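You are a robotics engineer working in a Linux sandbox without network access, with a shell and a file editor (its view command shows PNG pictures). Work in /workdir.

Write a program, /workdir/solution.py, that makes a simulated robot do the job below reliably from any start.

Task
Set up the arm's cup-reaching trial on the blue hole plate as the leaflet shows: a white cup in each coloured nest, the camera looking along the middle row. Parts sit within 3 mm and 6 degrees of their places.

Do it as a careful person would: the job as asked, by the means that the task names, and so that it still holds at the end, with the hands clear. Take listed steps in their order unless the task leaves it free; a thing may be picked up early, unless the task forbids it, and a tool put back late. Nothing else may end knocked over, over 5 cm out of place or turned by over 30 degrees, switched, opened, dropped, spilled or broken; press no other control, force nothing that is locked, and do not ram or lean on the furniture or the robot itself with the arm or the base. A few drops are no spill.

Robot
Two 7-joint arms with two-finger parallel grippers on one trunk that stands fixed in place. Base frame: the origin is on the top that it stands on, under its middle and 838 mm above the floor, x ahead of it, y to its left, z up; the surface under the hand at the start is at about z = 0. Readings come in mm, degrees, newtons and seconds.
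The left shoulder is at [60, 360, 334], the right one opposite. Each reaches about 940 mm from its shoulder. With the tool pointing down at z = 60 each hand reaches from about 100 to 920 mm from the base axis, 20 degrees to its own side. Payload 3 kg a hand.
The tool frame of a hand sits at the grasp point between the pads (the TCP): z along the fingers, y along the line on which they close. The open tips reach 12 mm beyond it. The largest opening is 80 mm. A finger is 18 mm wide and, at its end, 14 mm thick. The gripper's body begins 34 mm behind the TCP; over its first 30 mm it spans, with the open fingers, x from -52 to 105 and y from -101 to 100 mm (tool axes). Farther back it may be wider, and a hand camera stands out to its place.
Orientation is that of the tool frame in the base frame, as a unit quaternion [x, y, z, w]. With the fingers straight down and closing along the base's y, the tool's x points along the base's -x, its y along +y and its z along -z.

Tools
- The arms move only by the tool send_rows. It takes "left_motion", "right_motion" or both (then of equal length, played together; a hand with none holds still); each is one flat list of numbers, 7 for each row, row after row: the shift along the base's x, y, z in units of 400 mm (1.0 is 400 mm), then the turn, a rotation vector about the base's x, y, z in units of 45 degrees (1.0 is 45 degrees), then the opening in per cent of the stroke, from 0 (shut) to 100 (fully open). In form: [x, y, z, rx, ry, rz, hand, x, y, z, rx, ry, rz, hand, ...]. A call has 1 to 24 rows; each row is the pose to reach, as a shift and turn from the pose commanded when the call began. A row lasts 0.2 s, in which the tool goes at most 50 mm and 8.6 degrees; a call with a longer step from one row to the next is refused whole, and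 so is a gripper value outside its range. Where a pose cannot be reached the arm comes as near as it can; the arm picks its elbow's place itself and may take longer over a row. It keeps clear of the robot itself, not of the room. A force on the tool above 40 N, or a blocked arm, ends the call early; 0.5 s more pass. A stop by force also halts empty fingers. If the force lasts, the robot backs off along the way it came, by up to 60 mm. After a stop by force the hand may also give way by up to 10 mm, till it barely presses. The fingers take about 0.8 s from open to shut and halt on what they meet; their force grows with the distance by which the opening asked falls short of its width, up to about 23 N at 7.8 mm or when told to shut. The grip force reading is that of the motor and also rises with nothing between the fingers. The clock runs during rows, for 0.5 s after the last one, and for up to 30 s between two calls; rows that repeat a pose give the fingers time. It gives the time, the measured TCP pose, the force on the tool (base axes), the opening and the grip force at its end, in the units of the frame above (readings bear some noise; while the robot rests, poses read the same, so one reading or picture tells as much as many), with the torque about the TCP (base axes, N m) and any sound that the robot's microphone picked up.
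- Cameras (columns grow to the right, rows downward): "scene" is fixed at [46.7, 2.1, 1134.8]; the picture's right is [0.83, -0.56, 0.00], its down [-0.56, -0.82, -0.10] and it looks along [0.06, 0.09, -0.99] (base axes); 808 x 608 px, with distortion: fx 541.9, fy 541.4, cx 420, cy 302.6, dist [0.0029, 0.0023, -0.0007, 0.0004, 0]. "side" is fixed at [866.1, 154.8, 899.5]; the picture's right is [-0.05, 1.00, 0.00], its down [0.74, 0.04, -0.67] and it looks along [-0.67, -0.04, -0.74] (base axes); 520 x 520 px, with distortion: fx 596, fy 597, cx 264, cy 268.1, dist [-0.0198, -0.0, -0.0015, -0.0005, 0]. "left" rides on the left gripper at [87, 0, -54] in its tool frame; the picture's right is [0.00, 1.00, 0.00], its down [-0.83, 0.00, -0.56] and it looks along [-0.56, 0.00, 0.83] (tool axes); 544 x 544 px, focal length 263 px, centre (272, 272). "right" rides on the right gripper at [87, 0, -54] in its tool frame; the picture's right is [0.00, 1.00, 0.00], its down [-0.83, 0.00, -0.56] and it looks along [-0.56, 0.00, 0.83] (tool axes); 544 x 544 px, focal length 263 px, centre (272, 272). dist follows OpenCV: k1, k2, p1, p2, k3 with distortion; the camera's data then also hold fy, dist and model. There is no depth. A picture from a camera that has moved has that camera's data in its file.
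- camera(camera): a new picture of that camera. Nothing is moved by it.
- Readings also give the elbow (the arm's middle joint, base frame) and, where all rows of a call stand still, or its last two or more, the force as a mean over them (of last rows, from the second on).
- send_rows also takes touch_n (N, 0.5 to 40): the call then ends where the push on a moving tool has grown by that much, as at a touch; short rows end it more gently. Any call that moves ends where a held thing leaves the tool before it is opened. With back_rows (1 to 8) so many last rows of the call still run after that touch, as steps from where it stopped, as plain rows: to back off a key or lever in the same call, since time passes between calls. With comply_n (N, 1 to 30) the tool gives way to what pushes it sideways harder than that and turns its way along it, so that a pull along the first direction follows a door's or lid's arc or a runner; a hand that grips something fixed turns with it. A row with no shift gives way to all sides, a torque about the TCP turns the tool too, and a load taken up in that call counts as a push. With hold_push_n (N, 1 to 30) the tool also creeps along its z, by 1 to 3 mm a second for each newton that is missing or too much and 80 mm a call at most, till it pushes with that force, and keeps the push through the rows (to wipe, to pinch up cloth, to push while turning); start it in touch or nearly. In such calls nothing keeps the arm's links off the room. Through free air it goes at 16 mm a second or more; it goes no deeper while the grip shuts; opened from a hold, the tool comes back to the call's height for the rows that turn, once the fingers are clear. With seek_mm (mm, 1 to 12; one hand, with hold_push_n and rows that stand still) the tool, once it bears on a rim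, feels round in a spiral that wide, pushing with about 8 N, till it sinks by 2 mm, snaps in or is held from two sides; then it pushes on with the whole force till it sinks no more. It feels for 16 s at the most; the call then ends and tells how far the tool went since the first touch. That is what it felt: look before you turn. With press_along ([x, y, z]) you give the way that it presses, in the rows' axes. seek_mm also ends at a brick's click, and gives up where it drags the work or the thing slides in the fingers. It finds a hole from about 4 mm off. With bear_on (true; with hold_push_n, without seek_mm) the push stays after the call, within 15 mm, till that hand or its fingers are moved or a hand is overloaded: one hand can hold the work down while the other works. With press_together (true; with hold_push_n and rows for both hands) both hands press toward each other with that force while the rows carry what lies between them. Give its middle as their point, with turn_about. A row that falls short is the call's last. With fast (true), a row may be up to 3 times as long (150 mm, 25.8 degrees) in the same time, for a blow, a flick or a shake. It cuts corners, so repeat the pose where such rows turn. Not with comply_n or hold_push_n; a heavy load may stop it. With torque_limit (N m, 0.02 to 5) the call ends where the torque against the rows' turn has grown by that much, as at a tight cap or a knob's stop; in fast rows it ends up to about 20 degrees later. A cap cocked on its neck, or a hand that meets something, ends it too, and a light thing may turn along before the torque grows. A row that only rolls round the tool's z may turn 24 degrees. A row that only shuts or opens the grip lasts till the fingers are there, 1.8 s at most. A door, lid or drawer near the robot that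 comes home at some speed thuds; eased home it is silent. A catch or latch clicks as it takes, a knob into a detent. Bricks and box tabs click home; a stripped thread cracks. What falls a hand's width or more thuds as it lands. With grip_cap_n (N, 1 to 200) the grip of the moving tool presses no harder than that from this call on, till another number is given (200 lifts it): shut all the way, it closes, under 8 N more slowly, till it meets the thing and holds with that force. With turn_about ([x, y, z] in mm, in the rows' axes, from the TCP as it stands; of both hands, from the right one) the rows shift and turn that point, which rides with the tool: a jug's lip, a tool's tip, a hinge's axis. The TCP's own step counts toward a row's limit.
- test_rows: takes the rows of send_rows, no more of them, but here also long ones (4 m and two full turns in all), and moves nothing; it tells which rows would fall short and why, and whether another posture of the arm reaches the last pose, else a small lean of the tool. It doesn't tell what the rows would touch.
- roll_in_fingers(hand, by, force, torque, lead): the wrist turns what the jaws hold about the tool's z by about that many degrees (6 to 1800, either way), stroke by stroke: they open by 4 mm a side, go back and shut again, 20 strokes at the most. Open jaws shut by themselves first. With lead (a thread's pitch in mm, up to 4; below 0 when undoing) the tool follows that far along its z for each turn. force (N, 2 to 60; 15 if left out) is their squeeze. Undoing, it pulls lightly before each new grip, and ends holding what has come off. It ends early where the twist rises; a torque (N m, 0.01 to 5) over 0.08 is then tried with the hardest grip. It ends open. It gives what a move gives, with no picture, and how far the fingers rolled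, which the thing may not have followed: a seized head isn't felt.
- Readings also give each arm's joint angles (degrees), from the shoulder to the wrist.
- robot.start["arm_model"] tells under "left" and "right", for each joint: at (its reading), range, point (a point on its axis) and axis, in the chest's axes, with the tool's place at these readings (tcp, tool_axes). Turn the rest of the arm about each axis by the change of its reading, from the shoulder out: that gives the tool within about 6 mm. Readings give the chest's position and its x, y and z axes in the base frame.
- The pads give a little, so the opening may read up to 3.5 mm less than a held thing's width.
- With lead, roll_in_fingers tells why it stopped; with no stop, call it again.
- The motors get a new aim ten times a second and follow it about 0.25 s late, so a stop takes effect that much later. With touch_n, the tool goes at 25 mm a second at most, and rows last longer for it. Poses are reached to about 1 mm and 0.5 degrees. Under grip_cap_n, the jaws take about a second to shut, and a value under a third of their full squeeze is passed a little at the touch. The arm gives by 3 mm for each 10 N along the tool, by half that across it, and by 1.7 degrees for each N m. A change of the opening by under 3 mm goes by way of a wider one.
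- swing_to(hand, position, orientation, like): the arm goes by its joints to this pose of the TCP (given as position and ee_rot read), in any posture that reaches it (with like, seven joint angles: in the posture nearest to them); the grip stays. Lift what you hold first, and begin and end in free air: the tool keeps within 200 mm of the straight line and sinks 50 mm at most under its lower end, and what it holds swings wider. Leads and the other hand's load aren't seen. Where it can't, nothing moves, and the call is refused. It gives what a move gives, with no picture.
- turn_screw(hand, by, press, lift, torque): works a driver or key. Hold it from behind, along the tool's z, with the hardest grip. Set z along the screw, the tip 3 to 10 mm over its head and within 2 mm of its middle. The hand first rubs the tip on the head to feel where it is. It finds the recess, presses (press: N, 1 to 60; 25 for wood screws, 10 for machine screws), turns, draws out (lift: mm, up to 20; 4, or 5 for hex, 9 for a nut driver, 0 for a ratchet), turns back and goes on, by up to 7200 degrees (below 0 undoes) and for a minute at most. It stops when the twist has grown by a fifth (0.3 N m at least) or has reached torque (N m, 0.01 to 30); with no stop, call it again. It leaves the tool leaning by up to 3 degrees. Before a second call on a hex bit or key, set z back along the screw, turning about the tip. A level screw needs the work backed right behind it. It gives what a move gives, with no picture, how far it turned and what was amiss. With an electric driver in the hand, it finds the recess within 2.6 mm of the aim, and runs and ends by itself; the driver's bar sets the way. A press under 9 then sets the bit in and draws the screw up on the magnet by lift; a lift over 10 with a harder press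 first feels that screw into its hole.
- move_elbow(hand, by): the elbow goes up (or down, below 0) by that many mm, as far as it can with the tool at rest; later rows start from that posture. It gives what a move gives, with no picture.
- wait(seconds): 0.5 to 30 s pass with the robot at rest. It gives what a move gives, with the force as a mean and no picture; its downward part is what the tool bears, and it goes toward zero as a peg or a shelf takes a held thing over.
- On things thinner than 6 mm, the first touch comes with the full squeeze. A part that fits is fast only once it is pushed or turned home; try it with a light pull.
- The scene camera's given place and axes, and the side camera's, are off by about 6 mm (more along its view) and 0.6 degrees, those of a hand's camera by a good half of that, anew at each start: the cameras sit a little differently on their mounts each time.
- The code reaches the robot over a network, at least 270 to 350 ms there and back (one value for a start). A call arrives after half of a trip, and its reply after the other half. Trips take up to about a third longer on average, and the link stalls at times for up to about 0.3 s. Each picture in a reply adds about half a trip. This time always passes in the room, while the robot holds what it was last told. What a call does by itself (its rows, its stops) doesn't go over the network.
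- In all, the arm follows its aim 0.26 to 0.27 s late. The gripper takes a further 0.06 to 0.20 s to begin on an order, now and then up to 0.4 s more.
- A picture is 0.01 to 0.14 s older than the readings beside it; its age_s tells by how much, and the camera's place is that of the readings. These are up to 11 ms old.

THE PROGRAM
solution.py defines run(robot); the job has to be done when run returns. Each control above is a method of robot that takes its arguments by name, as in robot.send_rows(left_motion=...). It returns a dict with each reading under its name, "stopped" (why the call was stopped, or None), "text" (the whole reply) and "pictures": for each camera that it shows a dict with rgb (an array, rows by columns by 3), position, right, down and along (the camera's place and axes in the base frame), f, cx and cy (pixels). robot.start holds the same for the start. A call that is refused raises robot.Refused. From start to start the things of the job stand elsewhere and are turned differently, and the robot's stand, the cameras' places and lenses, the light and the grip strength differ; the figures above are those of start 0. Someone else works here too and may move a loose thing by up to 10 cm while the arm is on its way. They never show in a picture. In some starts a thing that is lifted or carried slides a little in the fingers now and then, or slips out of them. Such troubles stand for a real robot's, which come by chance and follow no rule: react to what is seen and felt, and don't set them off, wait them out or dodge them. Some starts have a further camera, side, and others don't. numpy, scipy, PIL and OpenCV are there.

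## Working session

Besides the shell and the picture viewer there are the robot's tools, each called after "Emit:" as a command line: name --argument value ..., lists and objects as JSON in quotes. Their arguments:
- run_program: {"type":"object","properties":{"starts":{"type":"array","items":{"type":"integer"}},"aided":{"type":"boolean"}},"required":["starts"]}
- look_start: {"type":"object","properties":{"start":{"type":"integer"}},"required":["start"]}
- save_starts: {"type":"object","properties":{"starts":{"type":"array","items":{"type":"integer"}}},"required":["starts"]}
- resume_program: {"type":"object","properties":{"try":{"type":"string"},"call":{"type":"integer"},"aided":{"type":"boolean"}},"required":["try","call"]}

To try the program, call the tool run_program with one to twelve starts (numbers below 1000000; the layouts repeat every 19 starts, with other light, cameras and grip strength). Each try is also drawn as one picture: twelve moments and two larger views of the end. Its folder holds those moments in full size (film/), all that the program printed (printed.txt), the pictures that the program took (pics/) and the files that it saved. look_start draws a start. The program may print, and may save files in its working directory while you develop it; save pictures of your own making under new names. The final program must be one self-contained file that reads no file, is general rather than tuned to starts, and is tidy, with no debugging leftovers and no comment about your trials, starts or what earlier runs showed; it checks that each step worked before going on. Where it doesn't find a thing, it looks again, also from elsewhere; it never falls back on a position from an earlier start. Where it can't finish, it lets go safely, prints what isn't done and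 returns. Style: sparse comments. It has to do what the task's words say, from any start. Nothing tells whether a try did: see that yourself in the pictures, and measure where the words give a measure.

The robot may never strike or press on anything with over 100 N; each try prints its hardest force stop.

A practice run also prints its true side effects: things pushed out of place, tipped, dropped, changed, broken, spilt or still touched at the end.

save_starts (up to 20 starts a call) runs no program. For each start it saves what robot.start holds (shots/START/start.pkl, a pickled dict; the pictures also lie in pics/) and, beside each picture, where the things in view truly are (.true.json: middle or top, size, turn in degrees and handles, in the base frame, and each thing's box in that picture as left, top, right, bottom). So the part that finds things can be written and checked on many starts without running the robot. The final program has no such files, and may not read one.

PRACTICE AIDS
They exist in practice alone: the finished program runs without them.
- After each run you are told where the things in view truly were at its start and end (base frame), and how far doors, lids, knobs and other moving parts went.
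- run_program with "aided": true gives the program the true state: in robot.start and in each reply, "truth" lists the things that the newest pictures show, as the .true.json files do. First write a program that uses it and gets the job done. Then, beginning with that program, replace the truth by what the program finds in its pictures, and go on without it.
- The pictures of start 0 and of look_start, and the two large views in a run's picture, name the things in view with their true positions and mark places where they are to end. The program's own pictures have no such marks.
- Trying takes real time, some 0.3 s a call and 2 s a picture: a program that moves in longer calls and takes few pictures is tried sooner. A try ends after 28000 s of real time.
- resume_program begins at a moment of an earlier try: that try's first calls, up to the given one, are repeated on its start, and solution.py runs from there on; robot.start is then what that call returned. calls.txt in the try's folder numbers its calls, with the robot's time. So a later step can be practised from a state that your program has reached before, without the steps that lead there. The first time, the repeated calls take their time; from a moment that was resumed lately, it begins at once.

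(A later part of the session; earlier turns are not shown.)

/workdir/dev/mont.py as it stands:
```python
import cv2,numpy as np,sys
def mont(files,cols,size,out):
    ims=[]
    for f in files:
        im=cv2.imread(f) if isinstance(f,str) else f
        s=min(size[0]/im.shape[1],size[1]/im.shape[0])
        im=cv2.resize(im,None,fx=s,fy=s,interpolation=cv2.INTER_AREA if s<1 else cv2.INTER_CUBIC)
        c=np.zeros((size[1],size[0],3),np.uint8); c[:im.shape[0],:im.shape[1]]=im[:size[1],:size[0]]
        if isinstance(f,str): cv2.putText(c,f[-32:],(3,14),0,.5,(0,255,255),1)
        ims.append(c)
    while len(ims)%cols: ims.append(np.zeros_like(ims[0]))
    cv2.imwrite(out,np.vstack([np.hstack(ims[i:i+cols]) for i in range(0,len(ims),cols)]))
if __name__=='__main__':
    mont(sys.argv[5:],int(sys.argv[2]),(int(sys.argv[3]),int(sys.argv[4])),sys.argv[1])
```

Emit:
run_program --starts '[1031,1032,1033,1034,1035,1036,1037,1038,1039,1040]'

```text
start 1031: the program ran to its end; ended at 448 s after 215 calls; force stops 0; side effects: none; picture: runs/046_start1031/film.png
truly, at the start (base frame, mm): short post middle [255.0, 10.0, 26.0], turned 10.0 degrees; red cup nest middle [330.0, 171.0, 14.0], turned -96.0 degrees; white trial cup middle [260.0, 323.0, 25.0], turned 41.0 degrees; medium post middle [182.0, 16.0, 35.0], turned -115.0 degrees; yellow cup nest middle [97.0, 101.0, 15.0], turned -55.0 degrees; white trial cup middle [518.0, 320.0, 25.0], turned 73.0 degrees; tall post middle [101.0, 33.0, 47.0], turned -18.0 degrees; green cup nest middle [139.0, -77.0, 15.0], turned 66.0 degrees; white trial cup middle [436.0, 196.0, 25.0], turned -28.0 degrees; camera mast middle [415.0, -215.0, 69.0], turned -90.0 degrees; white trial camera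 middle [418.0, -113.0, 39.0], turned 42.0 degrees; leaflet middle [594.0, -31.0, 133.0], turned -93.0 degrees; camera lead middle [802.0, 521.0, 19.0]; cell camera head middle [877.0, 431.0, 123.0], turned to 0.0 degrees (shut -90.0, open 90.0); cell camera lens middle [898.0, 405.0, 132.0], turned to -0.1 degrees (shut -15.0, open 60.0); cell camera middle [876.0, 451.0, 87.0], turned -90.0 degrees
truly, at the end (base frame, mm): short post middle [255.0, -45.0, 26.0], turned -65.0 degrees; red cup nest middle [255.0, -45.0, 49.0], turned -11.0 degrees; white trial cup middle [367.0, 10.0, 104.0], turned 71.0 degrees; medium post middle [365.0, 10.0, 39.0], turned -100.0 degrees; yellow cup nest middle [365.0, 10.0, 74.0], turned -130.0 degrees; white trial cup middle [366.0, -100.0, 129.0], turned 58.0 degrees; tall post middle [365.0, -100.0, 51.0], turned -33.0 degrees; green cup nest middle [365.0, -100.0, 99.0], turned 51.0 degrees; white trial cup middle [255.0, -45.0, 79.0], turned -58.0 degrees; camera mast middle [310.0, 120.0, 69.0], turned -76.0 degrees; white trial camera middle [311.0, 117.0, 158.0], turned 0.0 degrees
truly, parts that move: cell camera head turns from -90 (shut) to 90 (open) degrees: 0 at the start, 0 to 0 on the way, 0 at the end; cell camera lens turns from -15 (shut) to 60 (open) degrees: -0.1 at the start, -0.1 to -0.1 on the way, -0.1 at the end; tester lid clamp turns from 0 (shut) to 90 (open) degrees: 90 at the start, 90 to 90 on the way, 90 at the end; tester lid turns from 0 (shut) to 100 (open) degrees: -0 at the start, -0 to -0 on the way, -0 at the end; sprung pin bed slides from 0 (shut) to 1 (open) mm: -0 at the start, -0 to -0 on the way, -0 at the end
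The trial is set up.

start 1032: the program ran to its end; ended at 444 s after 217 calls; force stops 0; side effects: none; picture: runs/046_start1032/film.png
truly, at the start (base frame, mm): short post middle [119.0, -136.0, 22.0], turned -47.0 degrees; red cup nest middle [124.0, -16.0, 15.0], turned 160.0 degrees; white trial cup middle [97.0, 185.0, 25.0], turned -5.0 degrees; medium post middle [23.0, -127.0, 35.0], turned -89.0 degrees; yellow cup nest middle [424.0, 10.0, 15.0], turned 104.0 degrees; white trial cup middle [340.0, 335.0, 25.0], turned 1.0 degrees; tall post middle [99.0, 67.0, 47.0], turned -85.0 degrees; green cup nest middle [317.0, 189.0, 15.0], turned -75.0 degrees; white trial cup middle [429.0, 324.0, 25.0], turned -40.0 degrees; camera mast middle [415.0, -215.0, 69.0], turned -90.0 degrees; white trial camera middle [412.0, 235.0, 43.0], turned -90.0 degrees; leaflet middle [624.0, 1.0, 133.0], turned -89.0 degrees; cell camera head middle [877.0, 431.0, 123.0], turned to 0.0 degrees (shut -90.0, open 90.0)
truly, at the end (base frame, mm): short post middle [255.0, -45.0, 26.0], turned -47.0 degrees; red cup nest middle [255.0, -46.0, 49.0], turned 130.0 degrees; white trial cup middle [255.0, -46.0, 79.0], turned -36.0 degrees; medium post middle [365.0, 10.0, 39.0], turned -59.0 degrees; yellow cup nest middle [365.0, 9.0, 74.0], turned 57.0 degrees; white trial cup middle [366.0, -99.0, 129.0], turned -28.0 degrees; tall post middle [365.0, -100.0, 51.0], turned -129.0 degrees; green cup nest middle [365.0, -100.0, 99.0], turned -166.0 degrees; white trial cup middle [365.0, 10.0, 104.0], turned -54.0 degrees; camera mast middle [310.0, 120.0, 69.0], turned -76.0 degrees; white trial camera middle [310.0, 117.0, 158.0], turned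 -1.0 degrees
truly, parts that move: cell camera head turns from -90 (shut) to 90 (open) degrees: 0 at the start, 0 to 0 on the way, 0 at the end; tester lid clamp turns from 0 (shut) to 90 (open) degrees: 90 at the start, 90 to 90 on the way, 90 at the end; tester lid turns from 0 (shut) to 100 (open) degrees: -0 at the start, -0 to -0 on the way, -0 at the end; sprung pin bed slides from 0 (shut) to 1 (open) mm: -0 at the start, -0 to -0 on the way, -0 at the end
The trial is set up.

start 1033: the program ran to its end; ended at 1223 s after 583 calls; force stops 0; side effects: none; picture: runs/046_start1033/film.png
truly, at the start (base frame, mm): short post middle [332.0, -314.0, 22.0], turned 121.0 degrees; red cup nest middle [323.0, 309.0, 15.0], turned 114.0 degrees; white trial cup middle [105.0, 208.0, 25.0], turned 47.0 degrees; medium post middle [91.0, -48.0, 35.0], turned 171.0 degrees; yellow cup nest middle [162.0, 48.0, 15.0], turned 108.0 degrees; white trial cup middle [491.0, 318.0, 25.0], turned 176.0 degrees; tall post middle [433.0, -135.0, 47.0], turned 11.0 degrees; green cup nest middle [197.0, -43.0, 14.0], turned 55.0 degrees; white trial cup middle [407.0, 355.0, 25.0], turned -20.0 degrees; camera mast middle [415.0, -215.0, 69.0], turned -90.0 degrees; white trial camera middle [445.0, -47.0, 24.0], turned 80.0 degrees; leaflet middle [577.0, 13.0, 133.0], turned -91.0 degrees; cell camera head middle [877.0, 431.0, 123.0], turned to 0.0 degrees (shut -90.0, open 90.0); cell camera lens middle [898.0, 406.0, 132.0], turned to -0.1 degrees (shut -15.0, open 60.0); cell camera middle [876.0, 452.0, 87.0], turned -90.0 degrees; camera lead middle [802.0, 521.0, 19.0]
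truly, at the end (base frame, mm): short post middle [255.0, -45.0, 26.0], turned 149.0 degrees; red cup nest middle [254.0, -45.0, 49.0], turned 127.0 degrees; white trial cup middle [256.0, -46.0, 79.0], turned 47.0 degrees; medium post middle [365.0, 10.0, 39.0], turned 171.0 degrees; yellow cup nest middle [365.0, 10.0, 74.0], turned 139.0 degrees; white trial cup middle [366.0, 9.0, 104.0], turned -169.0 degrees; tall post middle [365.0, -100.0, 51.0], turned -19.0 degrees; green cup nest middle [365.0, -100.0, 99.0], turned -174.0 degrees; white trial cup middle [366.0, -100.0, 129.0], turned -35.0 degrees; camera mast middle [310.0, 120.0, 69.0], turned -45.0 degrees; white trial camera middle [310.0, 117.0, 158.0], turned -1.0 degrees
truly, parts that move: cell camera head turns from -90 (shut) to 90 (open) degrees: 0 at the start, 0 to 0 on the way, 0 at the end; cell camera lens turns from -15 (shut) to 60 (open) degrees: -0.1 at the start, -0.1 to -0.1 on the way, -0.1 at the end; tester lid clamp turns from 0 (shut) to 90 (open) degrees: 90 at the start, 90 to 90 on the way, 90 at the end; tester lid turns from 0 (shut) to 100 (open) degrees: -0 at the start, -0 to -0 on the way, -0 at the end
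the left arm was stopped on its way
not where expected: camera
not where expected: green nest
The trial is set up.

start 1034: the program ran to its end; ended at 505 s after 248 calls; force stops 0; side effects: none; picture: runs/046_start1034/film.png
truly, at the start (base frame, mm): short post middle [347.0, -251.0, 22.0], turned 157.0 degrees; red cup nest middle [347.0, 198.0, 14.0], turned -72.0 degrees; white trial cup middle [476.0, 279.0, 25.0], turned 102.0 degrees; medium post middle [162.0, 18.0, 35.0], turned 26.0 degrees; yellow cup nest middle [512.0, 369.0, 15.0], turned 67.0 degrees; white trial cup middle [430.0, 189.0, 25.0], turned -60.0 degrees; tall post middle [177.0, 78.0, 47.0], turned 6.0 degrees; green cup nest middle [210.0, -90.0, 14.0], turned -111.0 degrees; white trial cup middle [412.0, 364.0, 25.0], turned 116.0 degrees; camera mast middle [415.0, -215.0, 69.0], turned -90.0 degrees; white trial camera middle [453.0, 84.0, 21.0], turned 102.0 degrees; leaflet middle [618.0, -68.0, 133.0], turned -80.0 degrees; cell camera head middle [877.0, 431.0, 123.0], turned to 0.0 degrees (shut -90.0, open 90.0); camera lead middle [802.0, 521.0, 19.0]; cell camera lens middle [898.0, 405.0, 132.0], turned to -0.1 degrees (shut -15.0, open 60.0); cell camera middle [876.0, 451.0, 87.0], turned -90.0 degrees
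truly, at the end (base frame, mm): short post middle [255.0, -45.0, 26.0], turned 156.0 degrees; red cup nest middle [255.0, -45.0, 49.0], turned -161.0 degrees; white trial cup middle [365.0, 10.0, 104.0], turned 42.0 degrees; medium post middle [365.0, 10.0, 39.0], turned 102.0 degrees; yellow cup nest middle [365.0, 9.0, 74.0], turned 52.0 degrees; white trial cup middle [255.0, -45.0, 79.0], turned -60.0 degrees; tall post middle [365.0, -100.0, 51.0], turned 65.0 degrees; green cup nest middle [365.0, -100.0, 99.0], turned -125.0 degrees; white trial cup middle [365.0, -100.0, 129.0], turned 101.0 degrees; camera mast middle [310.0, 120.0, 69.0], turned -75.0 degrees; white trial camera middle [310.0, 117.0, 158.0], turned 0.0 degrees
truly, parts that move: cell camera head turns from -90 (shut) to 90 (open) degrees: 0 at the start, 0 to 0 on the way, 0 at the end; cell camera lens turns from -15 (shut) to 60 (open) degrees: -0.1 at the start, -0.1 to -0.1 on the way, -0.1 at the end; tester lid clamp turns from 0 (shut) to 90 (open) degrees: 90 at the start, 90 to 90 on the way, 90 at the end; tester lid turns from 0 (shut) to 100 (open) degrees: -0 at the start, -0 to -0 on the way, -0 at the end
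The trial is set up.

start 1035: the program ran to its end; ended at 608 s after 277 calls; force stops 0; side effects: none; picture: runs/046_start1035/film.png
truly, at the start (base frame, mm): short post middle [183.0, 63.0, 22.0], turned -141.0 degrees; red cup nest middle [431.0, 81.0, 15.0], turned 148.0 degrees; white trial cup middle [169.0, 149.0, 25.0], turned -98.0 degrees; medium post middle [433.0, -9.0, 35.0], turned -139.0 degrees; yellow cup nest middle [307.0, 199.0, 14.0], turned 156.0 degrees; white trial cup middle [269.0, 347.0, 25.0], turned -66.0 degrees; tall post middle [319.0, -174.0, 47.0], turned 52.0 degrees; green cup nest middle [53.0, 149.0, 15.0], turned -92.0 degrees; white trial cup middle [480.0, 305.0, 25.0], turned 31.0 degrees; camera mast middle [415.0, -215.0, 69.0], turned -90.0 degrees; white trial camera middle [386.0, 186.0, 29.0], turned -179.0 degrees; leaflet middle [620.0, -47.0, 133.0], turned -81.0 degrees; camera lead middle [802.0, 521.0, 19.0]; cell camera head middle [877.0, 431.0, 123.0], turned to 0.0 degrees (shut -90.0, open 90.0)
truly, at the end (base frame, mm): short post middle [255.0, -45.0, 26.0], turned -96.0 degrees; red cup nest middle [255.0, -45.0, 49.0], turned 150.0 degrees; white trial cup middle [254.0, -44.0, 79.0], turned -173.0 degrees; medium post middle [365.0, 10.0, 39.0], turned -109.0 degrees; yellow cup nest middle [365.0, 11.0, 74.0], turned 109.0 degrees; white trial cup middle [365.0, -99.0, 129.0], turned -36.0 degrees; tall post middle [365.0, -100.0, 51.0], turned 98.0 degrees; green cup nest middle [365.0, -99.0, 99.0], turned 164.0 degrees; white trial cup middle [364.0, 11.0, 104.0], turned -14.0 degrees; camera mast middle [310.0, 120.0, 69.0], turned -75.0 degrees; white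 trial camera middle [310.0, 117.0, 158.0], turned 2.0 degrees
truly, parts that move: cell camera head turns from -90 (shut) to 90 (open) degrees: 0 at the start, 0 to 0 on the way, 0 at the end; tester lid clamp turns from 0 (shut) to 90 (open) degrees: 90 at the start, 90 to 90 on the way, 90 at the end; tester lid turns from 0 (shut) to 100 (open) degrees: -0 at the start, -0 to -0 on the way, -0 at the end; sprung pin bed slides from 0 (shut) to 1 (open) mm: -0 at the start, -0 to -0 on the way, -0 at the end
the fingers did not close on the green nest as they should
The trial is set up.

start 1036: the program ran to its end; ended at 554 s after 246 calls; force stops 0; side effects: none; picture: runs/046_start1036/film.png
truly, at the start (base frame, mm): short post middle [180.0, -39.0, 13.0], turned 87.0 degrees; red cup nest middle [264.0, 168.0, 14.0], turned -158.0 degrees; white trial cup middle [250.0, 320.0, 25.0], turned -159.0 degrees; medium post middle [235.0, -289.0, 35.0], turned -1.0 degrees; yellow cup nest middle [126.0, 72.0, 15.0], turned -46.0 degrees; white trial cup middle [402.0, 330.0, 25.0], turned 23.0 degrees; tall post middle [447.0, -63.0, 13.0], turned -96.0 degrees; green cup nest middle [141.0, -109.0, 15.0], turned 164.0 degrees; white trial cup middle [374.0, 187.0, 25.0], turned -63.0 degrees; camera mast middle [415.0, -215.0, 69.0], turned -90.0 degrees; white trial camera middle [517.0, 367.0, 39.0], turned 123.0 degrees; leaflet middle [616.0, -64.0, 133.0], turned -81.0 degrees
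truly, at the end (base frame, mm): short post middle [255.0, -45.0, 26.0], turned 167.0 degrees; red cup nest middle [255.0, -45.0, 49.0], turned 34.0 degrees; white trial cup middle [365.0, -99.0, 129.0], turned -144.0 degrees; medium post middle [365.0, 10.0, 39.0], turned -45.0 degrees; yellow cup nest middle [365.0, 10.0, 74.0], turned -136.0 degrees; white trial cup middle [364.0, 10.0, 104.0], turned -66.0 degrees; tall post middle [365.0, -100.0, 51.0], turned 57.0 degrees; green cup nest middle [365.0, -100.0, 99.0], turned 75.0 degrees; white trial cup middle [255.0, -45.0, 79.0], turned -138.0 degrees; camera mast middle [310.0, 120.0, 69.0], turned -45.0 degrees; white trial camera middle [310.0, 117.0, 158.0], turned 0.0 degrees
truly, parts that move: tester lid clamp turns from 0 (shut) to 90 (open) degrees: 90 at the start, 90 to 90 on the way, 90 at the end; tester lid turns from 0 (shut) to 100 (open) degrees: -0 at the start, -0 to -0 on the way, -0 at the end; sprung pin bed slides from 0 (shut) to 1 (open) mm: -0 at the start, -0 to -0 on the way, -0 at the end
The trial is set up.

start 1037: the program ran to its end; ended at 515 s after 245 calls; force stops 0; side effects: none; picture: runs/046_start1037/film.png
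truly, at the start (base frame, mm): short post middle [448.0, -105.0, 22.0], turned 76.0 degrees; red cup nest middle [427.0, 127.0, 15.0], turned -61.0 degrees; white trial cup middle [243.0, 306.0, 25.0], turned -5.0 degrees; medium post middle [277.0, -285.0, 35.0], turned 46.0 degrees; yellow cup nest middle [339.0, 177.0, 14.0], turned 73.0 degrees; white trial cup middle [348.0, 285.0, 25.0], turned -36.0 degrees; tall post middle [176.0, -72.0, 47.0], turned -14.0 degrees; green cup nest middle [108.0, 79.0, 15.0], turned 90.0 degrees; white trial cup middle [475.0, 331.0, 25.0], turned -113.0 degrees; camera mast middle [415.0, -215.0, 69.0], turned -90.0 degrees; white trial camera middle [179.0, 128.0, 21.0], turned -86.0 degrees; leaflet middle [605.0, -8.0, 133.0], turned -86.0 degrees; camera lead middle [802.0, 521.0, 19.0]; cell camera head middle [877.0, 431.0, 123.0], turned to 0.0 degrees (shut -90.0, open 90.0)
truly, at the end (base frame, mm): short post middle [255.0, -45.0, 26.0], turned 46.0 degrees; red cup nest middle [255.0, -45.0, 49.0], turned -90.0 degrees; white trial cup middle [365.0, 10.0, 104.0], turned -50.0 degrees; medium post middle [365.0, 10.0, 39.0], turned 61.0 degrees; yellow cup nest middle [365.0, 10.0, 74.0], turned 93.0 degrees; white trial cup middle [256.0, -45.0, 79.0], turned -36.0 degrees; tall post middle [365.0, -100.0, 51.0], turned 45.0 degrees; green cup nest middle [366.0, -100.0, 99.0], turned 77.0 degrees; white trial cup middle [365.0, -100.0, 129.0], turned -142.0 degrees; camera mast middle [310.0, 120.0, 69.0], turned -75.0 degrees; white trial camera middle [310.0, 117.0, 158.0], turned -1.0 degrees
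truly, parts that move: cell camera head turns from -90 (shut) to 90 (open) degrees: 0 at the start, 0 to 0 on the way, 0 at the end; tester lid clamp turns from 0 (shut) to 90 (open) degrees: 90 at the start, 90 to 90 on the way, 90 at the end; tester lid turns from 0 (shut) to 100 (open) degrees: -0 at the start, -0 to -0 on the way, -0 at the end; sprung pin bed slides from 0 (shut) to 1 (open) mm: -0 at the start, -0 to -0 on the way, -0 at the end; cell camera lens turns from -15 (shut) to 60 (open) degrees: -0.1 at the start, -0.1 to -0.1 on the way, -0.1 at the end
The trial is set up.

start 1038: the program ran to its end; ended at 446 s after 209 calls; force stops 0; side effects: none; picture: runs/046_start1038/film.png
truly, at the start (base frame, mm): short post middle [223.0, -250.0, 22.0], turned -136.0 degrees; red cup nest middle [199.0, -17.0, 15.0], turned -158.0 degrees; white trial cup middle [383.0, 347.0, 25.0], turned 108.0 degrees; medium post middle [70.0, 48.0, 35.0], turned 31.0 degrees; yellow cup nest middle [95.0, 196.0, 15.0], turned -68.0 degrees; white trial cup middle [152.0, 78.0, 25.0], turned 133.0 degrees; tall post middle [439.0, -123.0, 47.0], turned -87.0 degrees; green cup nest middle [266.0, 167.0, 14.0], turned 26.0 degrees; white trial cup middle [504.0, 272.0, 25.0], turned 139.0 degrees; camera mast middle [415.0, -215.0, 69.0], turned -90.0 degrees; white trial camera middle [278.0, 314.0, 39.0], turned -5.0 degrees; leaflet middle [597.0, -30.0, 133.0], turned -85.0 degrees; camera lead middle [802.0, 521.0, 19.0]; cell camera head middle [877.0, 431.0, 123.0], turned to 0.0 degrees (shut -90.0, open 90.0); cell camera lens middle [898.0, 405.0, 132.0], turned to -0.1 degrees (shut -15.0, open 60.0); cell camera middle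 [876.0, 451.0, 87.0], turned -90.0 degrees
truly, at the end (base frame, mm): short post middle [255.0, -45.0, 26.0], turned -78.0 degrees; red cup nest middle [255.0, -45.0, 49.0], turned -158.0 degrees; white trial cup middle [366.0, -100.0, 129.0], turned 108.0 degrees; medium post middle [365.0, 10.0, 39.0], turned -29.0 degrees; yellow cup nest middle [365.0, 10.0, 74.0], turned -113.0 degrees; white trial cup middle [254.0, -45.0, 79.0], turned 58.0 degrees; tall post middle [365.0, -100.0, 51.0], turned -27.0 degrees; green cup nest middle [365.0, -100.0, 99.0], turned 138.0 degrees; white trial cup middle [364.0, 10.0, 104.0], turned 139.0 degrees; camera mast middle [310.0, 120.0, 69.0], turned -59.0 degrees; white trial camera middle [310.0, 117.0, 158.0], turned -2.0 degrees
truly, parts that move: cell camera head turns from -90 (shut) to 90 (open) degrees: 0 at the start, 0 to 0 on the way, 0 at the end; cell camera lens turns from -15 (shut) to 60 (open) degrees: -0.1 at the start, -0.1 to -0.1 on the way, -0.1 at the end; tester lid clamp turns from 0 (shut) to 90 (open) degrees: 90 at the start, 90 to 90 on the way, 90 at the end; tester lid turns from 0 (shut) to 100 (open) degrees: -0 at the start, -0 to -0 on the way, -0 at the end; sprung pin bed slides from 0 (shut) to 1 (open) mm: -0 at the start, -0 to -0 on the way, -0 at the end
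The trial is set up.

start 1039: the program ran to its end; ended at 508 s after 243 calls; force stops 0; side effects: none; picture: runs/046_start1039/film.png
truly, at the start (base frame, mm): short post middle [164.0, -265.0, 22.0], turned 15.0 degrees; red cup nest middle [311.0, 199.0, 14.0], turned 104.0 degrees; white trial cup middle [229.0, 347.0, 25.0], turned 69.0 degrees; medium post middle [445.0, 75.0, 35.0], turned 21.0 degrees; yellow cup nest middle [161.0, 52.0, 15.0], turned -52.0 degrees; white trial cup middle [110.0, 229.0, 25.0], turned 169.0 degrees; tall post middle [177.0, -19.0, 13.0], turned -97.0 degrees; green cup nest middle [155.0, -124.0, 15.0], turned 27.0 degrees; white trial cup middle [470.0, 329.0, 25.0], turned 165.0 degrees; camera mast middle [415.0, -215.0, 69.0], turned -90.0 degrees; white trial camera middle [421.0, 139.0, 39.0], turned 164.0 degrees; leaflet middle [585.0, -42.0, 133.0], turned -89.0 degrees; cell camera head middle [877.0, 431.0, 123.0], turned to 0.0 degrees (shut -90.0, open 90.0)
truly, at the end (base frame, mm): short post middle [255.0, -45.0, 26.0], turned -90.0 degrees; red cup nest middle [255.0, -45.0, 49.0], turned 100.0 degrees; white trial cup middle [366.0, -100.0, 129.0], turned 99.0 degrees; medium post middle [365.0, 10.0, 39.0], turned 81.0 degrees; yellow cup nest middle [366.0, 10.0, 74.0], turned -125.0 degrees; white trial cup middle [254.0, -45.0, 79.0], turned -131.0 degrees; tall post middle [365.0, -100.0, 51.0], turned -102.0 degrees; green cup nest middle [365.0, -100.0, 99.0], turned 119.0 degrees; white trial cup middle [366.0, 10.0, 104.0], turned 91.0 degrees; camera mast middle [310.0, 120.0, 69.0], turned -75.0 degrees; white trial camera middle [310.0, 117.0, 158.0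], turned -2.0 degrees
truly, parts that move: cell camera head turns from -90 (shut) to 90 (open) degrees: 0 at the start, 0 to 0 on the way, 0 at the end; tester lid clamp turns from 0 (shut) to 90 (open) degrees: 90 at the start, 90 to 90 on the way, 90 at the end; tester lid turns from 0 (shut) to 100 (open) degrees: -0 at the start, -0 to -0 on the way, -0 at the end; sprung pin bed slides from 0 (shut) to 1 (open) mm: -0 at the start, -0 to -0 on the way, -0 at the end
The trial is set up.

start 1040: the program ran to its end; ended at 471 s after 231 calls; force stops 0; side effects: none; picture: runs/046_start1040/film.png
truly, at the start (base frame, mm): short post middle [441.0, 61.0, 22.0], turned 174.0 degrees; red cup nest middle [425.0, -62.0, 15.0], turned 34.0 degrees; white trial cup middle [418.0, 356.0, 25.0], turned 95.0 degrees; medium post middle [187.0, -33.0, 35.0], turned -177.0 degrees; yellow cup nest middle [263.0, 305.0, 15.0], turned -112.0 degrees; white trial cup middle [332.0, 388.0, 25.0], turned -179.0 degrees; tall post middle [449.0, -327.0, 47.0], turned -143.0 degrees; green cup nest middle [132.0, -131.0, 15.0], turned -156.0 degrees; white trial cup middle [48.0, 205.0, 25.0], turned -9.0 degrees; camera mast middle [415.0, -215.0, 69.0], turned -90.0 degrees; white trial camera middle [263.0, 168.0, 39.0], turned -58.0 degrees; leaflet middle [579.0, 10.0, 133.0], turned -90.0 degrees; cell camera head middle [877.0, 431.0, 123.0], turned to 0.0 degrees (shut -90.0, open 90.0); camera lead middle [802.0, 521.0, 19.0]; cell camera lens middle [898.0, 406.0, 132.0], turned to -0.1 degrees (shut -15.0, open 60.0)
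truly, at the end (base frame, mm): short post middle [255.0, -45.0, 26.0], turned 158.0 degrees; red cup nest middle [255.0, -46.0, 49.0], turned 34.0 degrees; white trial cup middle [364.0, 11.0, 104.0], turned 20.0 degrees; medium post middle [365.0, 10.0, 39.0], turned -87.0 degrees; yellow cup nest middle [364.0, 10.0, 74.0], turned 173.0 degrees; white trial cup middle [364.0, -100.0, 129.0], turned 106.0 degrees; tall post middle [365.0, -100.0, 51.0], turned -128.0 degrees; green cup nest middle [365.0, -100.0, 99.0], turned -112.0 degrees; white trial cup middle [255.0, -45.0, 79.0], turned 66.0 degrees; camera mast middle [310.0, 120.0, 69.0], turned -74.0 degrees; white trial camera middle [310.0, 117.0, 158.0], turned 1.0 degrees
truly, parts that move: cell camera head turns from -90 (shut) to 90 (open) degrees: 0 at the start, 0 to 0 on the way, 0 at the end; cell camera lens turns from -15 (shut) to 60 (open) degrees: -0.1 at the start, -0.1 to -0.1 on the way, -0.1 at the end; tester lid clamp turns from 0 (shut) to 90 (open) degrees: 90 at the start, 90 to 90 on the way, 90 at the end; tester lid turns from 0 (shut) to 100 (open) degrees: -0 at the start, -0 to -0 on the way, -0 at the end; sprung pin bed slides from 0 (shut) to 1 (open) mm: -0 at the start, -0 to -0 on the way, -0 at the end
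The trial is set up.
```

```bash
cd /workdir; cat runs/046_start1033/printed.txt; head -5 runs/046_start1033/calls.txt; grep -v 'send_rows$\|swing_to$\|camera$' runs/046_start1033/calls.txt | head -40; ls runs/046_start1033/pics | wc -l; ls runs/046_start1033/pics | grep scene | grep png | tr '\n' ' '; cat dev/shots.py
```

```text
the left arm was stopped on its way
not where expected: camera
not where expected: green nest
The trial is set up.
1 1.1 s send_rows
2 2.8 s send_rows
3 4.5 s send_rows
4 7.2 s swing_to
5 11.7 s swing_to
350
000_scene.png import glob,sys,os
sys.path.insert(0,'/workdir/dev')
from mont import mont
import cv2
d=glob.glob('/workdir/runs/'+sys.argv[1])[0]; os.chdir(d)
calls=[l.split() for l in open('calls.txt')]
cam=[int(c[0]) for c in calls if c[3]=='camera']
pics=sorted(f for f in glob.glob('pics/*.png') if not f.startswith('pics/000'))
m=dict(zip(cam,pics))
a,b=int(sys.argv[2]),int(sys.argv[3])
ks=[k for k in cam if a<=k<=b]
ims=[]
for k in ks:
    im=cv2.imread(m[k]); cv2.putText(im,f'call {k} {m[k][5:-4]}',(5,25),0,.8,(0,255,255),2); ims.append(im)
cols=int(sys.argv[4]) if len(sys.argv)>4 else 4
mont(ims,cols,(1280//cols,1280//cols),'/tmp/m.png'); print(ks)
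```

View /workdir/runs/046_start1033/film.png

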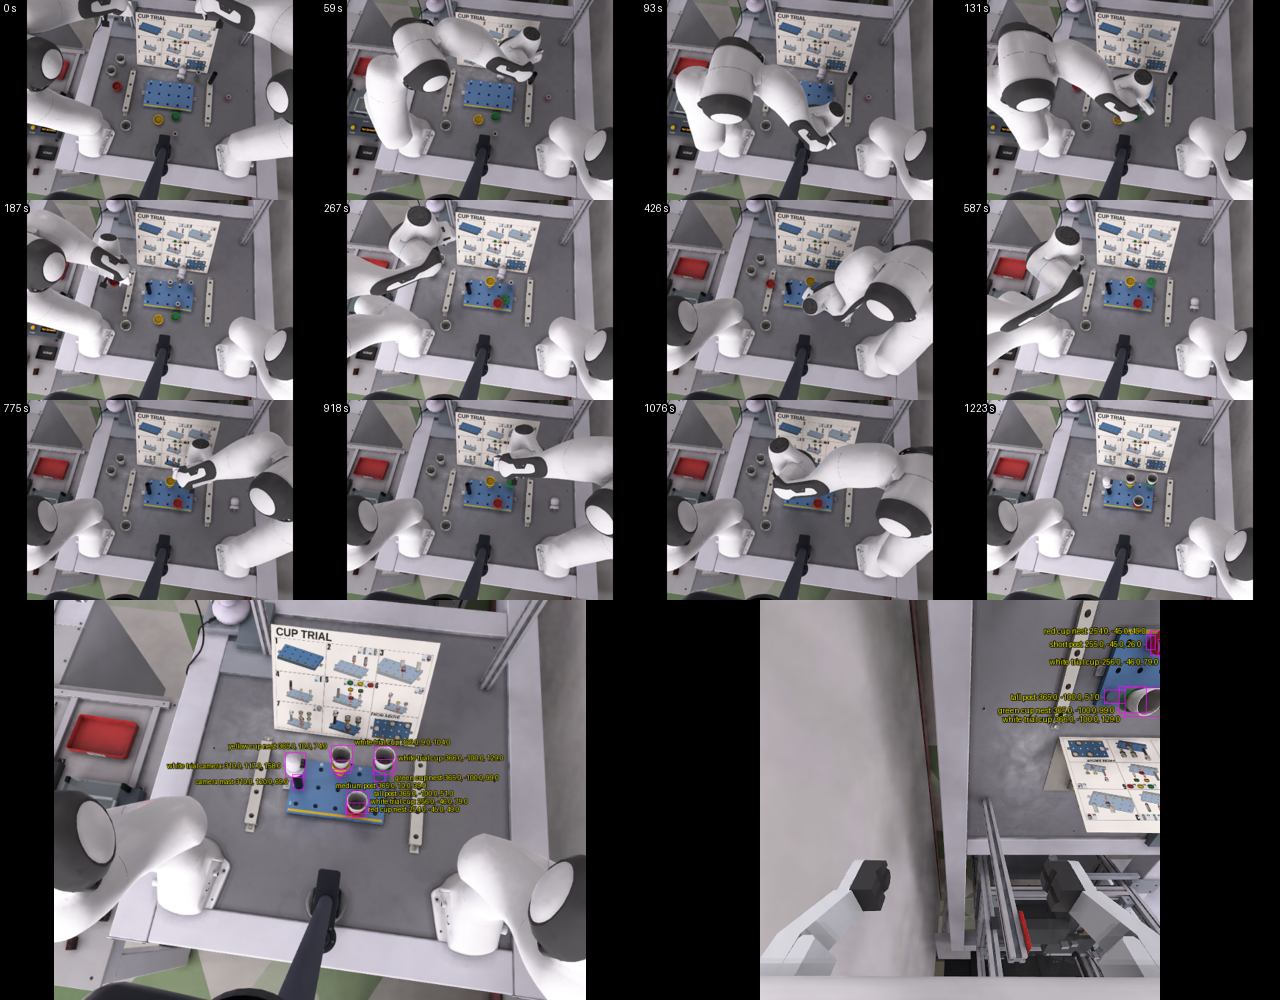

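```bash
cd /workdir; grep -n 'stopped on its way' -B32 -A12 solution.py
```

```text
314-        shift, twist = gap(self.aim, T)
315-        count = int(np.clip(np.ceil(max(np.linalg.norm(shift) / step, np.linalg.norm(twist) / rad(5))), 1, 24))
316-        share = np.arange(1, count + 1) / count
317-        return self.send(T, share if 'touch_n' in options else share ** 2 * (3 - 2 * share), **options)
318-
319-    def settle(self, T, within):
320-        """Takes out what is left of the aiming error, in small steps."""
321-        for _ in range(3):
322-            shift = gap(self.tool, T)[0]
323-            if np.linalg.norm(shift) < within or not self.send(pose(shift) @ self.aim, [1], touch_n=4):
324-                break
325-
326-    def stay(self, rows, **options):
327-        return self.send(self.aim, np.ones(rows), **options)
328-
329-    def set_fingers(self, opening, **options):
330-        self.opening = opening
331-        self.stay(1, **options)
332-
333-    def swing(self, goal):
334-        """Goes along the joint line, in pieces that keep near the straight way."""
335-        start = self.q
336-        line = joint_line(start, goal)
337-        tools = frames(self.hand, line)[7]
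338-        way = tools[:, :3, 3]
339-        astray = np.linalg.norm(way - np.linspace(way[0], way[-1], len(way)), axis=1).max()
340-        if astray > 150 or way[:, 2].min() < min(way[0, 2], way[-1, 2]) - 30:
341-            self.swing((start + goal) / 2)
342-            return self.swing(goal)
343-        T = tools[-1]
344-        if not self.call(self.robot.swing_to, T, hand=self.hand, position=T[:3, 3].tolist(),
345-                         orientation=Rot.from_matrix(T[:3, :3]).as_quat().tolist(), like=np.degrees(goal).tolist()):
346:            raise Trouble(f'the {self.hand} arm was stopped on its way')
347-        if np.abs(self.q - goal).max() > rad(25):
348-            raise Trouble(f'the {self.hand} arm took another posture')
349-
350-    def via_postures(self, goal):
351-        ends = [self.q, goal]
352-        lifts = [raised(frames(self.hand, q)[7], np.arange(25., 301, 25)) for q in ends]
353-        vias = [follow(self.hand, q[None], lift)[0, [0, 1, 3, 6, 11]] for q, lift in zip(ends, lifts)]
354-        mixes = self.rng.uniform(-.1, 1.1, (70, 1)) + self.rng.normal(0, .2, (70, 7))
355-        high = [np.vstack([q, via])[limit_room(np.vstack([q, via])) > 0][-1] for q, via in zip(ends, vias)]
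356-        spread = high[0] + mixes * (high[1] - high[0]) + self.rng.normal(0, .2, (70, 7))
357-        return np.vstack(vias + [(vias[0] + vias[1]) / 2, spread])
358-
```

```bash
cd /workdir; awk '$2>240 && $2<270' runs/046_start1033/calls.txt | tr '\n' ';'; echo; echo; awk '$2>520 && $2<990 {printf "%s %s %s; ", $1,$2,substr($4,1,2)}' runs/046_start1033/calls.txt; echo; sed -n 150,358p src/70_job.py
```

```text
118 242.7 s swing_to;119 244.0 s send_rows;120 244.3 s camera;121 248.3 s send_rows;122 250.2 s send_rows;123 252.2 s send_rows;124 253.8 s swing_to;125 256.8 s swing_to;126 258.4 s send_rows;127 259.8 s send_rows;128 262.3 s swing_to;129 263.8 s send_rows;130 264.1 s camera;131 266.8 s swing_to;132 267.2 s camera;133 269.1 s swing_to;134 269.5 s camera;

253 522.6 sw; 254 523.0 ca; 255 526.3 sw; 256 529.9 sw; 257 530.2 ca; 258 532.2 sw; 259 532.5 ca; 260 534.4 sw; 261 534.8 ca; 262 537.4 sw; 263 537.8 ca; 264 541.1 sw; 265 541.5 ca; 266 547.7 sw; 267 549.0 se; 268 549.4 ca; 269 553.6 se; 270 555.4 se; 271 557.7 se; 272 559.4 sw; 273 559.6 ca; 274 562.8 se; 275 563.9 se; 276 565.0 se; 277 568.0 se; 278 570.1 se; 279 572.0 se; 280 572.4 ca; 281 577.8 sw; 282 578.1 ca; 283 580.9 sw; 284 581.3 ca; 285 584.0 sw; 286 584.4 ca; 287 587.0 sw; 288 587.4 ca; 289 590.7 sw; 290 591.1 ca; 291 593.8 sw; 292 597.4 sw; 293 597.7 ca; 294 600.4 sw; 295 600.8 ca; 296 603.4 sw; 297 603.8 ca; 298 607.1 sw; 299 607.4 ca; 300 622.4 sw; 301 623.7 se; 302 624.0 ca; 303 628.2 se; 304 630.0 se; 305 632.1 se; 306 633.3 sw; 307 633.6 ca; 308 636.8 se; 309 639.9 se; 310 641.8 se; 311 643.6 se; 312 644.0 ca; 313 649.2 sw; 314 649.5 ca; 315 652.2 sw; 316 652.5 ca; 317 655.2 sw; 318 655.5 ca; 319 658.9 sw; 320 659.2 ca; 321 662.5 sw; 322 666.0 sw; 323 666.4 ca; 324 668.3 sw; 325 668.6 ca; 326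 670.8 sw; 327 671.2 ca; 328 673.9 sw; 329 674.2 ca; 330 677.5 sw; 331 677.9 ca; 332 694.4 sw; 333 695.7 se; 334 696.1 ca; 335 700.2 se; 336 702.0 se; 337 704.3 se; 338 706.0 sw; 339 706.5 ca; 340 709.7 se; 341 710.8 se; 342 711.9 se; 343 715.0 se; 344 716.9 se; 345 718.7 se; 346 719.1 ca; 347 724.5 sw; 348 724.9 ca; 349 727.0 sw; 350 727.4 ca; 351 729.3 sw; 352 729.7 ca; 353 732.4 sw; 354 732.7 ca; 355 736.0 sw; 356 736.4 ca; 357 739.2 sw; 358 742.8 sw; 359 743.1 ca; 360 745.9 sw; 361 746.3 ca; 362 749.0 sw; 363 749.3 ca; 364 752.7 sw; 365 753.0 ca; 366 769.1 sw; 367 770.4 se; 368 770.8 ca; 369 775.1 se; 370 776.9 se; 371 778.9 se; 372 780.1 sw; 373 780.5 ca; 374 783.8 se; 375 784.8 se; 376 787.9 se; 377 789.8 se; 378 791.7 se; 379 792.0 ca; 380 797.4 sw; 381 797.7 ca; 382 800.4 sw; 383 800.8 ca; 384 803.6 sw; 385 803.9 ca; 386 807.4 sw; 387 807.7 ca; 388 810.9 sw; 389 814.4 sw; 390 814.8 ca; 391 816.8 sw; 392 817.1 ca; 393 819.1 sw; 394 819.5 ca; 395 822.1 sw; 396 822.4 ca; 397 825.8 sw; 398 826.1 ca; 399 843.0 sw; 400 844.3 se; 401 844.6 ca; 402 848.9 se; 403 850.9 se; 404 852.9 se; 405 854.7 sw; 406 855.1 ca; 407 858.3 se; 408 859.4 se; 409 862.4 se; 410 864.2 se; 411 866.2 se; 412 866.5 ca; 413 872.1 sw; 414 872.4 ca; 415 874.6 sw; 416 875.0 ca; 417 877.1 sw; 418 877.4 ca; 419 880.1 sw; 420 880.5 ca; 421 884.0 sw; 422 884.3 ca; 423 887.2 sw; 424 890.8 sw; 425 891.1 ca; 426 894.1 sw; 427 894.5 ca; 428 897.2 sw; 429 897.5 ca; 430 901.1 sw; 431 901.4 ca; 432 918.3 sw; 433 919.6 se; 434 920.0 ca; 435 924.2 se; 436 926.0 se; 437 928.3 se; 438 929.5 sw; 439 929.8 ca; 440 933.5 se; 441 934.6 se; 442 935.7 se; 443 938.8 se; 444 940.3 se; 445 942.1 se; 446 942.5 ca; 447 944.6 se; 448 950.4 sw; 449 950.8 ca; 450 953.7 sw; 451 954.0 ca; 452 956.8 sw; 453 957.1 ca; 454 960.5 sw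; 455 960.9 ca; 456 964.5 sw; 457 968.0 sw; 458 968.4 ca; 459 970.7 sw; 460 971.0 ca; 461 973.1 sw; 462 973.4 ca; 463 976.2 sw; 464 976.5 ca; 465 980.0 sw; 466 980.3 ca; 467 986.6 sw; 468 988.1 se; 469 988.4 ca; 
        if not self.holding():
            raise Trouble(f'the {self.world.held} slipped out')

    def take(self, name, plan, targets):
        print('MOVE', name, plan.hand, round(plan.cost, 1), 'to', targets[0, :3, 3].round(), len(targets), 'hold', plan.hold[:3, 3].round(), np.degrees(np.arccos(np.clip(-plan.hold[2, 2], -1, 1))).round(), 'open', plan.opening)  #DEV
        world, arm, self.plan, self.targets = self.world, self.use(plan.hand), plan, targets
        self.failures.append((plan.hand, world.parts[name] @ plan.hold))
        arm.travel(plan.entry, self.obstacles(arm))
        arm.set_fingers(plan.opening)
        expected = world.parts[name]
        T = self.check(name)
        T = world.parts[name] = fit_lens(T, self.camera_views, world.hiding(name), 25)[0] if name == 'camera' else T
        tool = aligned(expected, T[:3, 2], np.zeros(3))
        tool = pose(T[:3, 3], tool[:3, :3]) @ plan.hold
        if ball_room(lens_solids(name, T), tool, hand_balls(plan.width)) < 1:
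            raise Trouble('the lens is in the way of the fingers')
        self.unsure = True
        arm.slide(tool, touch_n=4)
        if apart(arm.tool, tool) > 5:
            arm.slide(backed(tool, STANDOFF))
            raise Trouble(f'the hand met something on its way to the {name}')
        arm.settle(tool, 1.8)
        arm.set_fingers(0, grip_cap_n=14 if SHAPES[name] is CUP else 200)
        world.held, self.source = name, (tool, world.parts.pop(name))
        self.grip = squared(np.linalg.inv(arm.tool) @ T, name == 'camera')
        if not self.holding():
            arm.set_fingers(plan.opening)
            arm.slide(backed(tool, STANDOFF))
            raise Trouble(f'the fingers did not close on the {name} as they should')
        balls = part_balls(name)
        arm.load = np.c_[carry(self.grip, balls[:, :3]), balls[:, 3] + 1]
        if not arm.slide(raised(tool, LIFT), 10) or not self.holding():
            raise Trouble(f'the {name} did not come up')
        self.failures.pop()
        self.moved.append(name)
        if name == world.trapped:
            world.trapped, self.cleared = None, []

    def push(self, name, hand, entry, start, stroke):
        print('PUSH', name, hand, start[:3, 3].round(), stroke.round(), np.degrees(np.pi - tilt(start)).round())  #DEV
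        world, arm = self.world, self.use(hand)
        self.cleared.append(name)
        arm.set_fingers(0)
        self.failures.append((hand, start))
        arm.travel(entry, self.obstacles(arm))
        self.failures.pop()
        T = self.check(name)
        start = pose(spot(T - world.parts[name], SHAPES[name].middle)) @ start
        self.unsure = True
        if arm.slide(start, touch_n=3):
            arm.slide(pose(stroke) @ start, touch_n=6)
            world.parts[name] = pose(gap(start, arm.tool)[0] * (.9, .9, 0)) @ T
        arm.slide(raised(pose(-4 * unit(stroke)) @ arm.tool, LIFT), 12)

    def hover(self, targets):
        """Carries the held part over the best of the targets, and returns that one."""
        arm, world = self.arm, self.world
        tools = targets @ np.linalg.inv(self.grip)
        costs = hand_costs(tools, self.plan.opening - 2, world.solids(), steepest=rad(90), margin=.6)
        if world.held == 'camera':
            costs += np.arccos(np.clip(targets[:, :3, 1] @ world.plate[:3, 1], -1, 1))
        for _, failed in self.failures:
            costs += [2 * np.exp(-3 * np.sum(gap(tool, failed)[1] ** 2)) for tool in tools]
        _, k, q = best_station(arm.hand, tools, costs, world.solids(), arm.q, raised)
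        if k is None:
            return None
        self.failures.append((arm.hand, tools[k]))
        arm.travel(q, self.obstacles(arm))
        self.failures.pop()
        self.keep_hold()
        grip = self.grip  #DEV
        self.grip, score = fit_in_hand(world.held, arm.tool, self.grip, self.picture(arm), world.hiding())
        print('   in hand', *np.round(DEV_FITS, 2), gap(grip, self.grip)[0].round(1), np.degrees(gap(grip, self.grip)[1]).round(1))  #DEV
        if score < GONE and world.held not in self.doubted:
            self.doubted.append(world.held)
            raise Askew(f'the {world.held} does not sit in the fingers as expected')
        return targets[k] if tilt(targets[k]) < .1 else self.laid_down(tools[k], targets[k])

    def laid_down(self, tool, target):
        """Where the held part comes to lie if the hand keeps its planned turn, however the part has moved in it."""
        T, points = tool @ self.grip, part_balls(self.world.held)[:, :3]
        return raised(T, max(carry(target, points)[:, 2].min() - carry(T, points)[:, 2].min(), 1 - self.hand_room(T)))

    def hand_room(self, target):
        return ball_room(self.world.solids(), target @ np.linalg.inv(self.grip), hand_balls(self.plan.opening - 2))

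    def lower(self, target, socket):
        """Sets the held part down at the target, and tells how far off it the hand stays."""
        arm = self.arm
        tool = target @ np.linalg.inv(self.grip)
        over = raised(tool, (socket or 9 * (target[2, 3] > 30)) + 4)
        if arm.slide(over, touch_n=4):
            arm.settle(over, .8)
        self.keep_hold()
        arm.stay(11, hold_push_n=8 if socket else 4, press_along=[0, 0, -1])
        if socket and arm.tool[2, 3] - tool[2, 3] > 3:
            arm.stay(4, hold_push_n=12, seek_mm=4, press_along=[0, 0, -1])
        arm.aim = arm.tool
        self.keep_hold()
        print('   lowered', gap(tool, arm.tool)[0].round(1))  #DEV
        return gap(tool, arm.tool)[0]

    def slid_down(self, miss):
        """Whether a part that seems to have stopped short is seen to hang lower in the fingers by as much."""
        world, tool, view = self.world, self.arm.tool, self.picture(self.arm)
        as_grasped, as_slid = (fit_held(world.held, tool, raised(tool @ self.grip, -drop), view, world.hiding())[1]
                               for drop in (0., miss))
        print('   slid down?', round(miss, 1), round(as_grasped, 2), round(as_slid, 2))  #DEV
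        return as_slid > max(as_grasped + .05, GONE)

    def release(self):
        arm, world = self.arm, self.world
        name, T, wide = world.held, arm.tool @ self.grip, min(self.plan.width + 34, 80)
        room = ball_room(world.solids(), backed(arm.tool, np.arange(0, STANDOFF, 10)), hand_balls(wide)).min()
        arm.set_fingers(wide if room > 7 else self.plan.opening, grip_cap_n=200)
        world.held, arm.load, world.parts[name] = None, NO_LOAD, T
        self.camera_views = [] if name == 'camera' else self.camera_views
        if not arm.slide(backed(arm.tool, STANDOFF), 14):
            raise Trouble(f'the hand met something as it left the {name}')

    def put(self, targets):
        """Puts the held part at one of the targets. False if it is still in the hand."""
        world, name, asides = self.world, self.world.held, iter((0, 3.5, -3.5))
        for _ in range(3):
            try:
                target = self.hover(targets)
            except Refusal:
                continue
            if target is None:
                return False
            if self.hand_room(target) < .3:
                continue
            socket = SHAPES[name].peg * (tilt(target) < .1)
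            aside = np.cross(self.arm.tool[:3, 1], UP) * (next(asides) if socket else 0)
            *drift, miss = self.lower(pose(aside) @ target, socket)
            astray, allowed = miss > 3 and np.hypot(*drift) > 5, 9.5 if socket else 6 if tilt(target) < .1 else 20
            if not astray and (miss < allowed or self.slid_down(miss)):
                self.release()
                world.parts[name] = target
                found = self.check(name)
                seated = socket and alike(SHAPES[name], target, found, 7 if abs(miss) < 2.5 else 3.5, rad(5))
                world.parts[name] = target if seated else found
                self.unsure = abs(miss) > 3.5
                return True
            self.failures.append((self.arm.hand, self.arm.tool))
            self.arm.slide(raised(self.arm.tool, 40), 10)
        return False

    def put_anywhere(self):
        world, name = self.world, self.world.held
        tool, T = self.source
        back = self.laid_down(tool, T)
        for targets in [standing_places(name, world), *lying_places(name, world, back, True), T[None], back[None]]:
            if len(targets) and self.put(targets):
                return
        raise Stuck(f'I find no place for the {name}')

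    # ---- deciding

    def plan_for(self, name, targets, T=None, without=()):
        T = self.world.parts[name] if T is None else T
        if not len(targets):
            return NO_PLAN
        return plan_move(name, T, targets, self.world.solids(name, *without), self.postures(), self.failures)

    def graspable(self, name):
        return self.plan_for(name, self.world.parts[name][None]).hand

    def way_aside(self, name):
        world, T = self.world, self.world.parts[name]
        if not self.graspable(name):
            return None
        lying, tried = lying_places(name, world, T, True), 4 * self.moved.count(name)
        choices = [standing_places(name, world)] + (lying[tried:] + lying[:tried])[:8]
        for targets in choices + lying_places(name, world, T, True, 180)[:4 * (tilt(T) > rad(150))]:
            plan = self.plan_for(name, targets)
            if plan.hand:
                return functools.partial(self.take, name, plan, targets)

    def way_home(self, name, step):
        """The next move that brings the part nearer to its place: straight there, or to where it is better to grasp."""
        world, seat = self.world, self.world.seat(step)

        def straight(T):
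            best = self.plan_for(name, seat[None], T) if name == 'camera' else NO_PLAN, seat[None]
            if not best[0].hand or best[0].cost > 5 and apart(seat, T) >= 5:
                plan = self.plan_for(name, seat @ SPINS, T)
                if plan.cost + 1.5 < best[0].cost:
                    best = plan, seat @ SPINS
            return best

        T = world.parts[name]
        best = straight(T)
        bar = best[0].cost - 2
        may_regrasp = tilt(T) > rad(45) and (best[0].hand or self.graspable(name))
        for targets in lying_places(name, world, T, False) if may_regrasp else []:
            if bar < 7.5:
                break
            onward = straight(targets[0])[0].cost
            plan = self.plan_for(name, targets) if onward < bar else NO_PLAN
            if plan.hand:
                best, bar = (plan, targets), onward - .5
        return best[0].hand and functools.partial(self.take, name, *best)

    def neighbours(self, name, among, points, reach):
        middles = {other: spot(self.world.parts[other], SHAPES[other].middle) for other in among if other != name}
        spans = {other: min(np.hypot(*(middle - point)[:2]) for point in points) for other, middle in middles.items()}
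        return sorted((other for other in spans if spans[other] < reach), key=spans.get)
```

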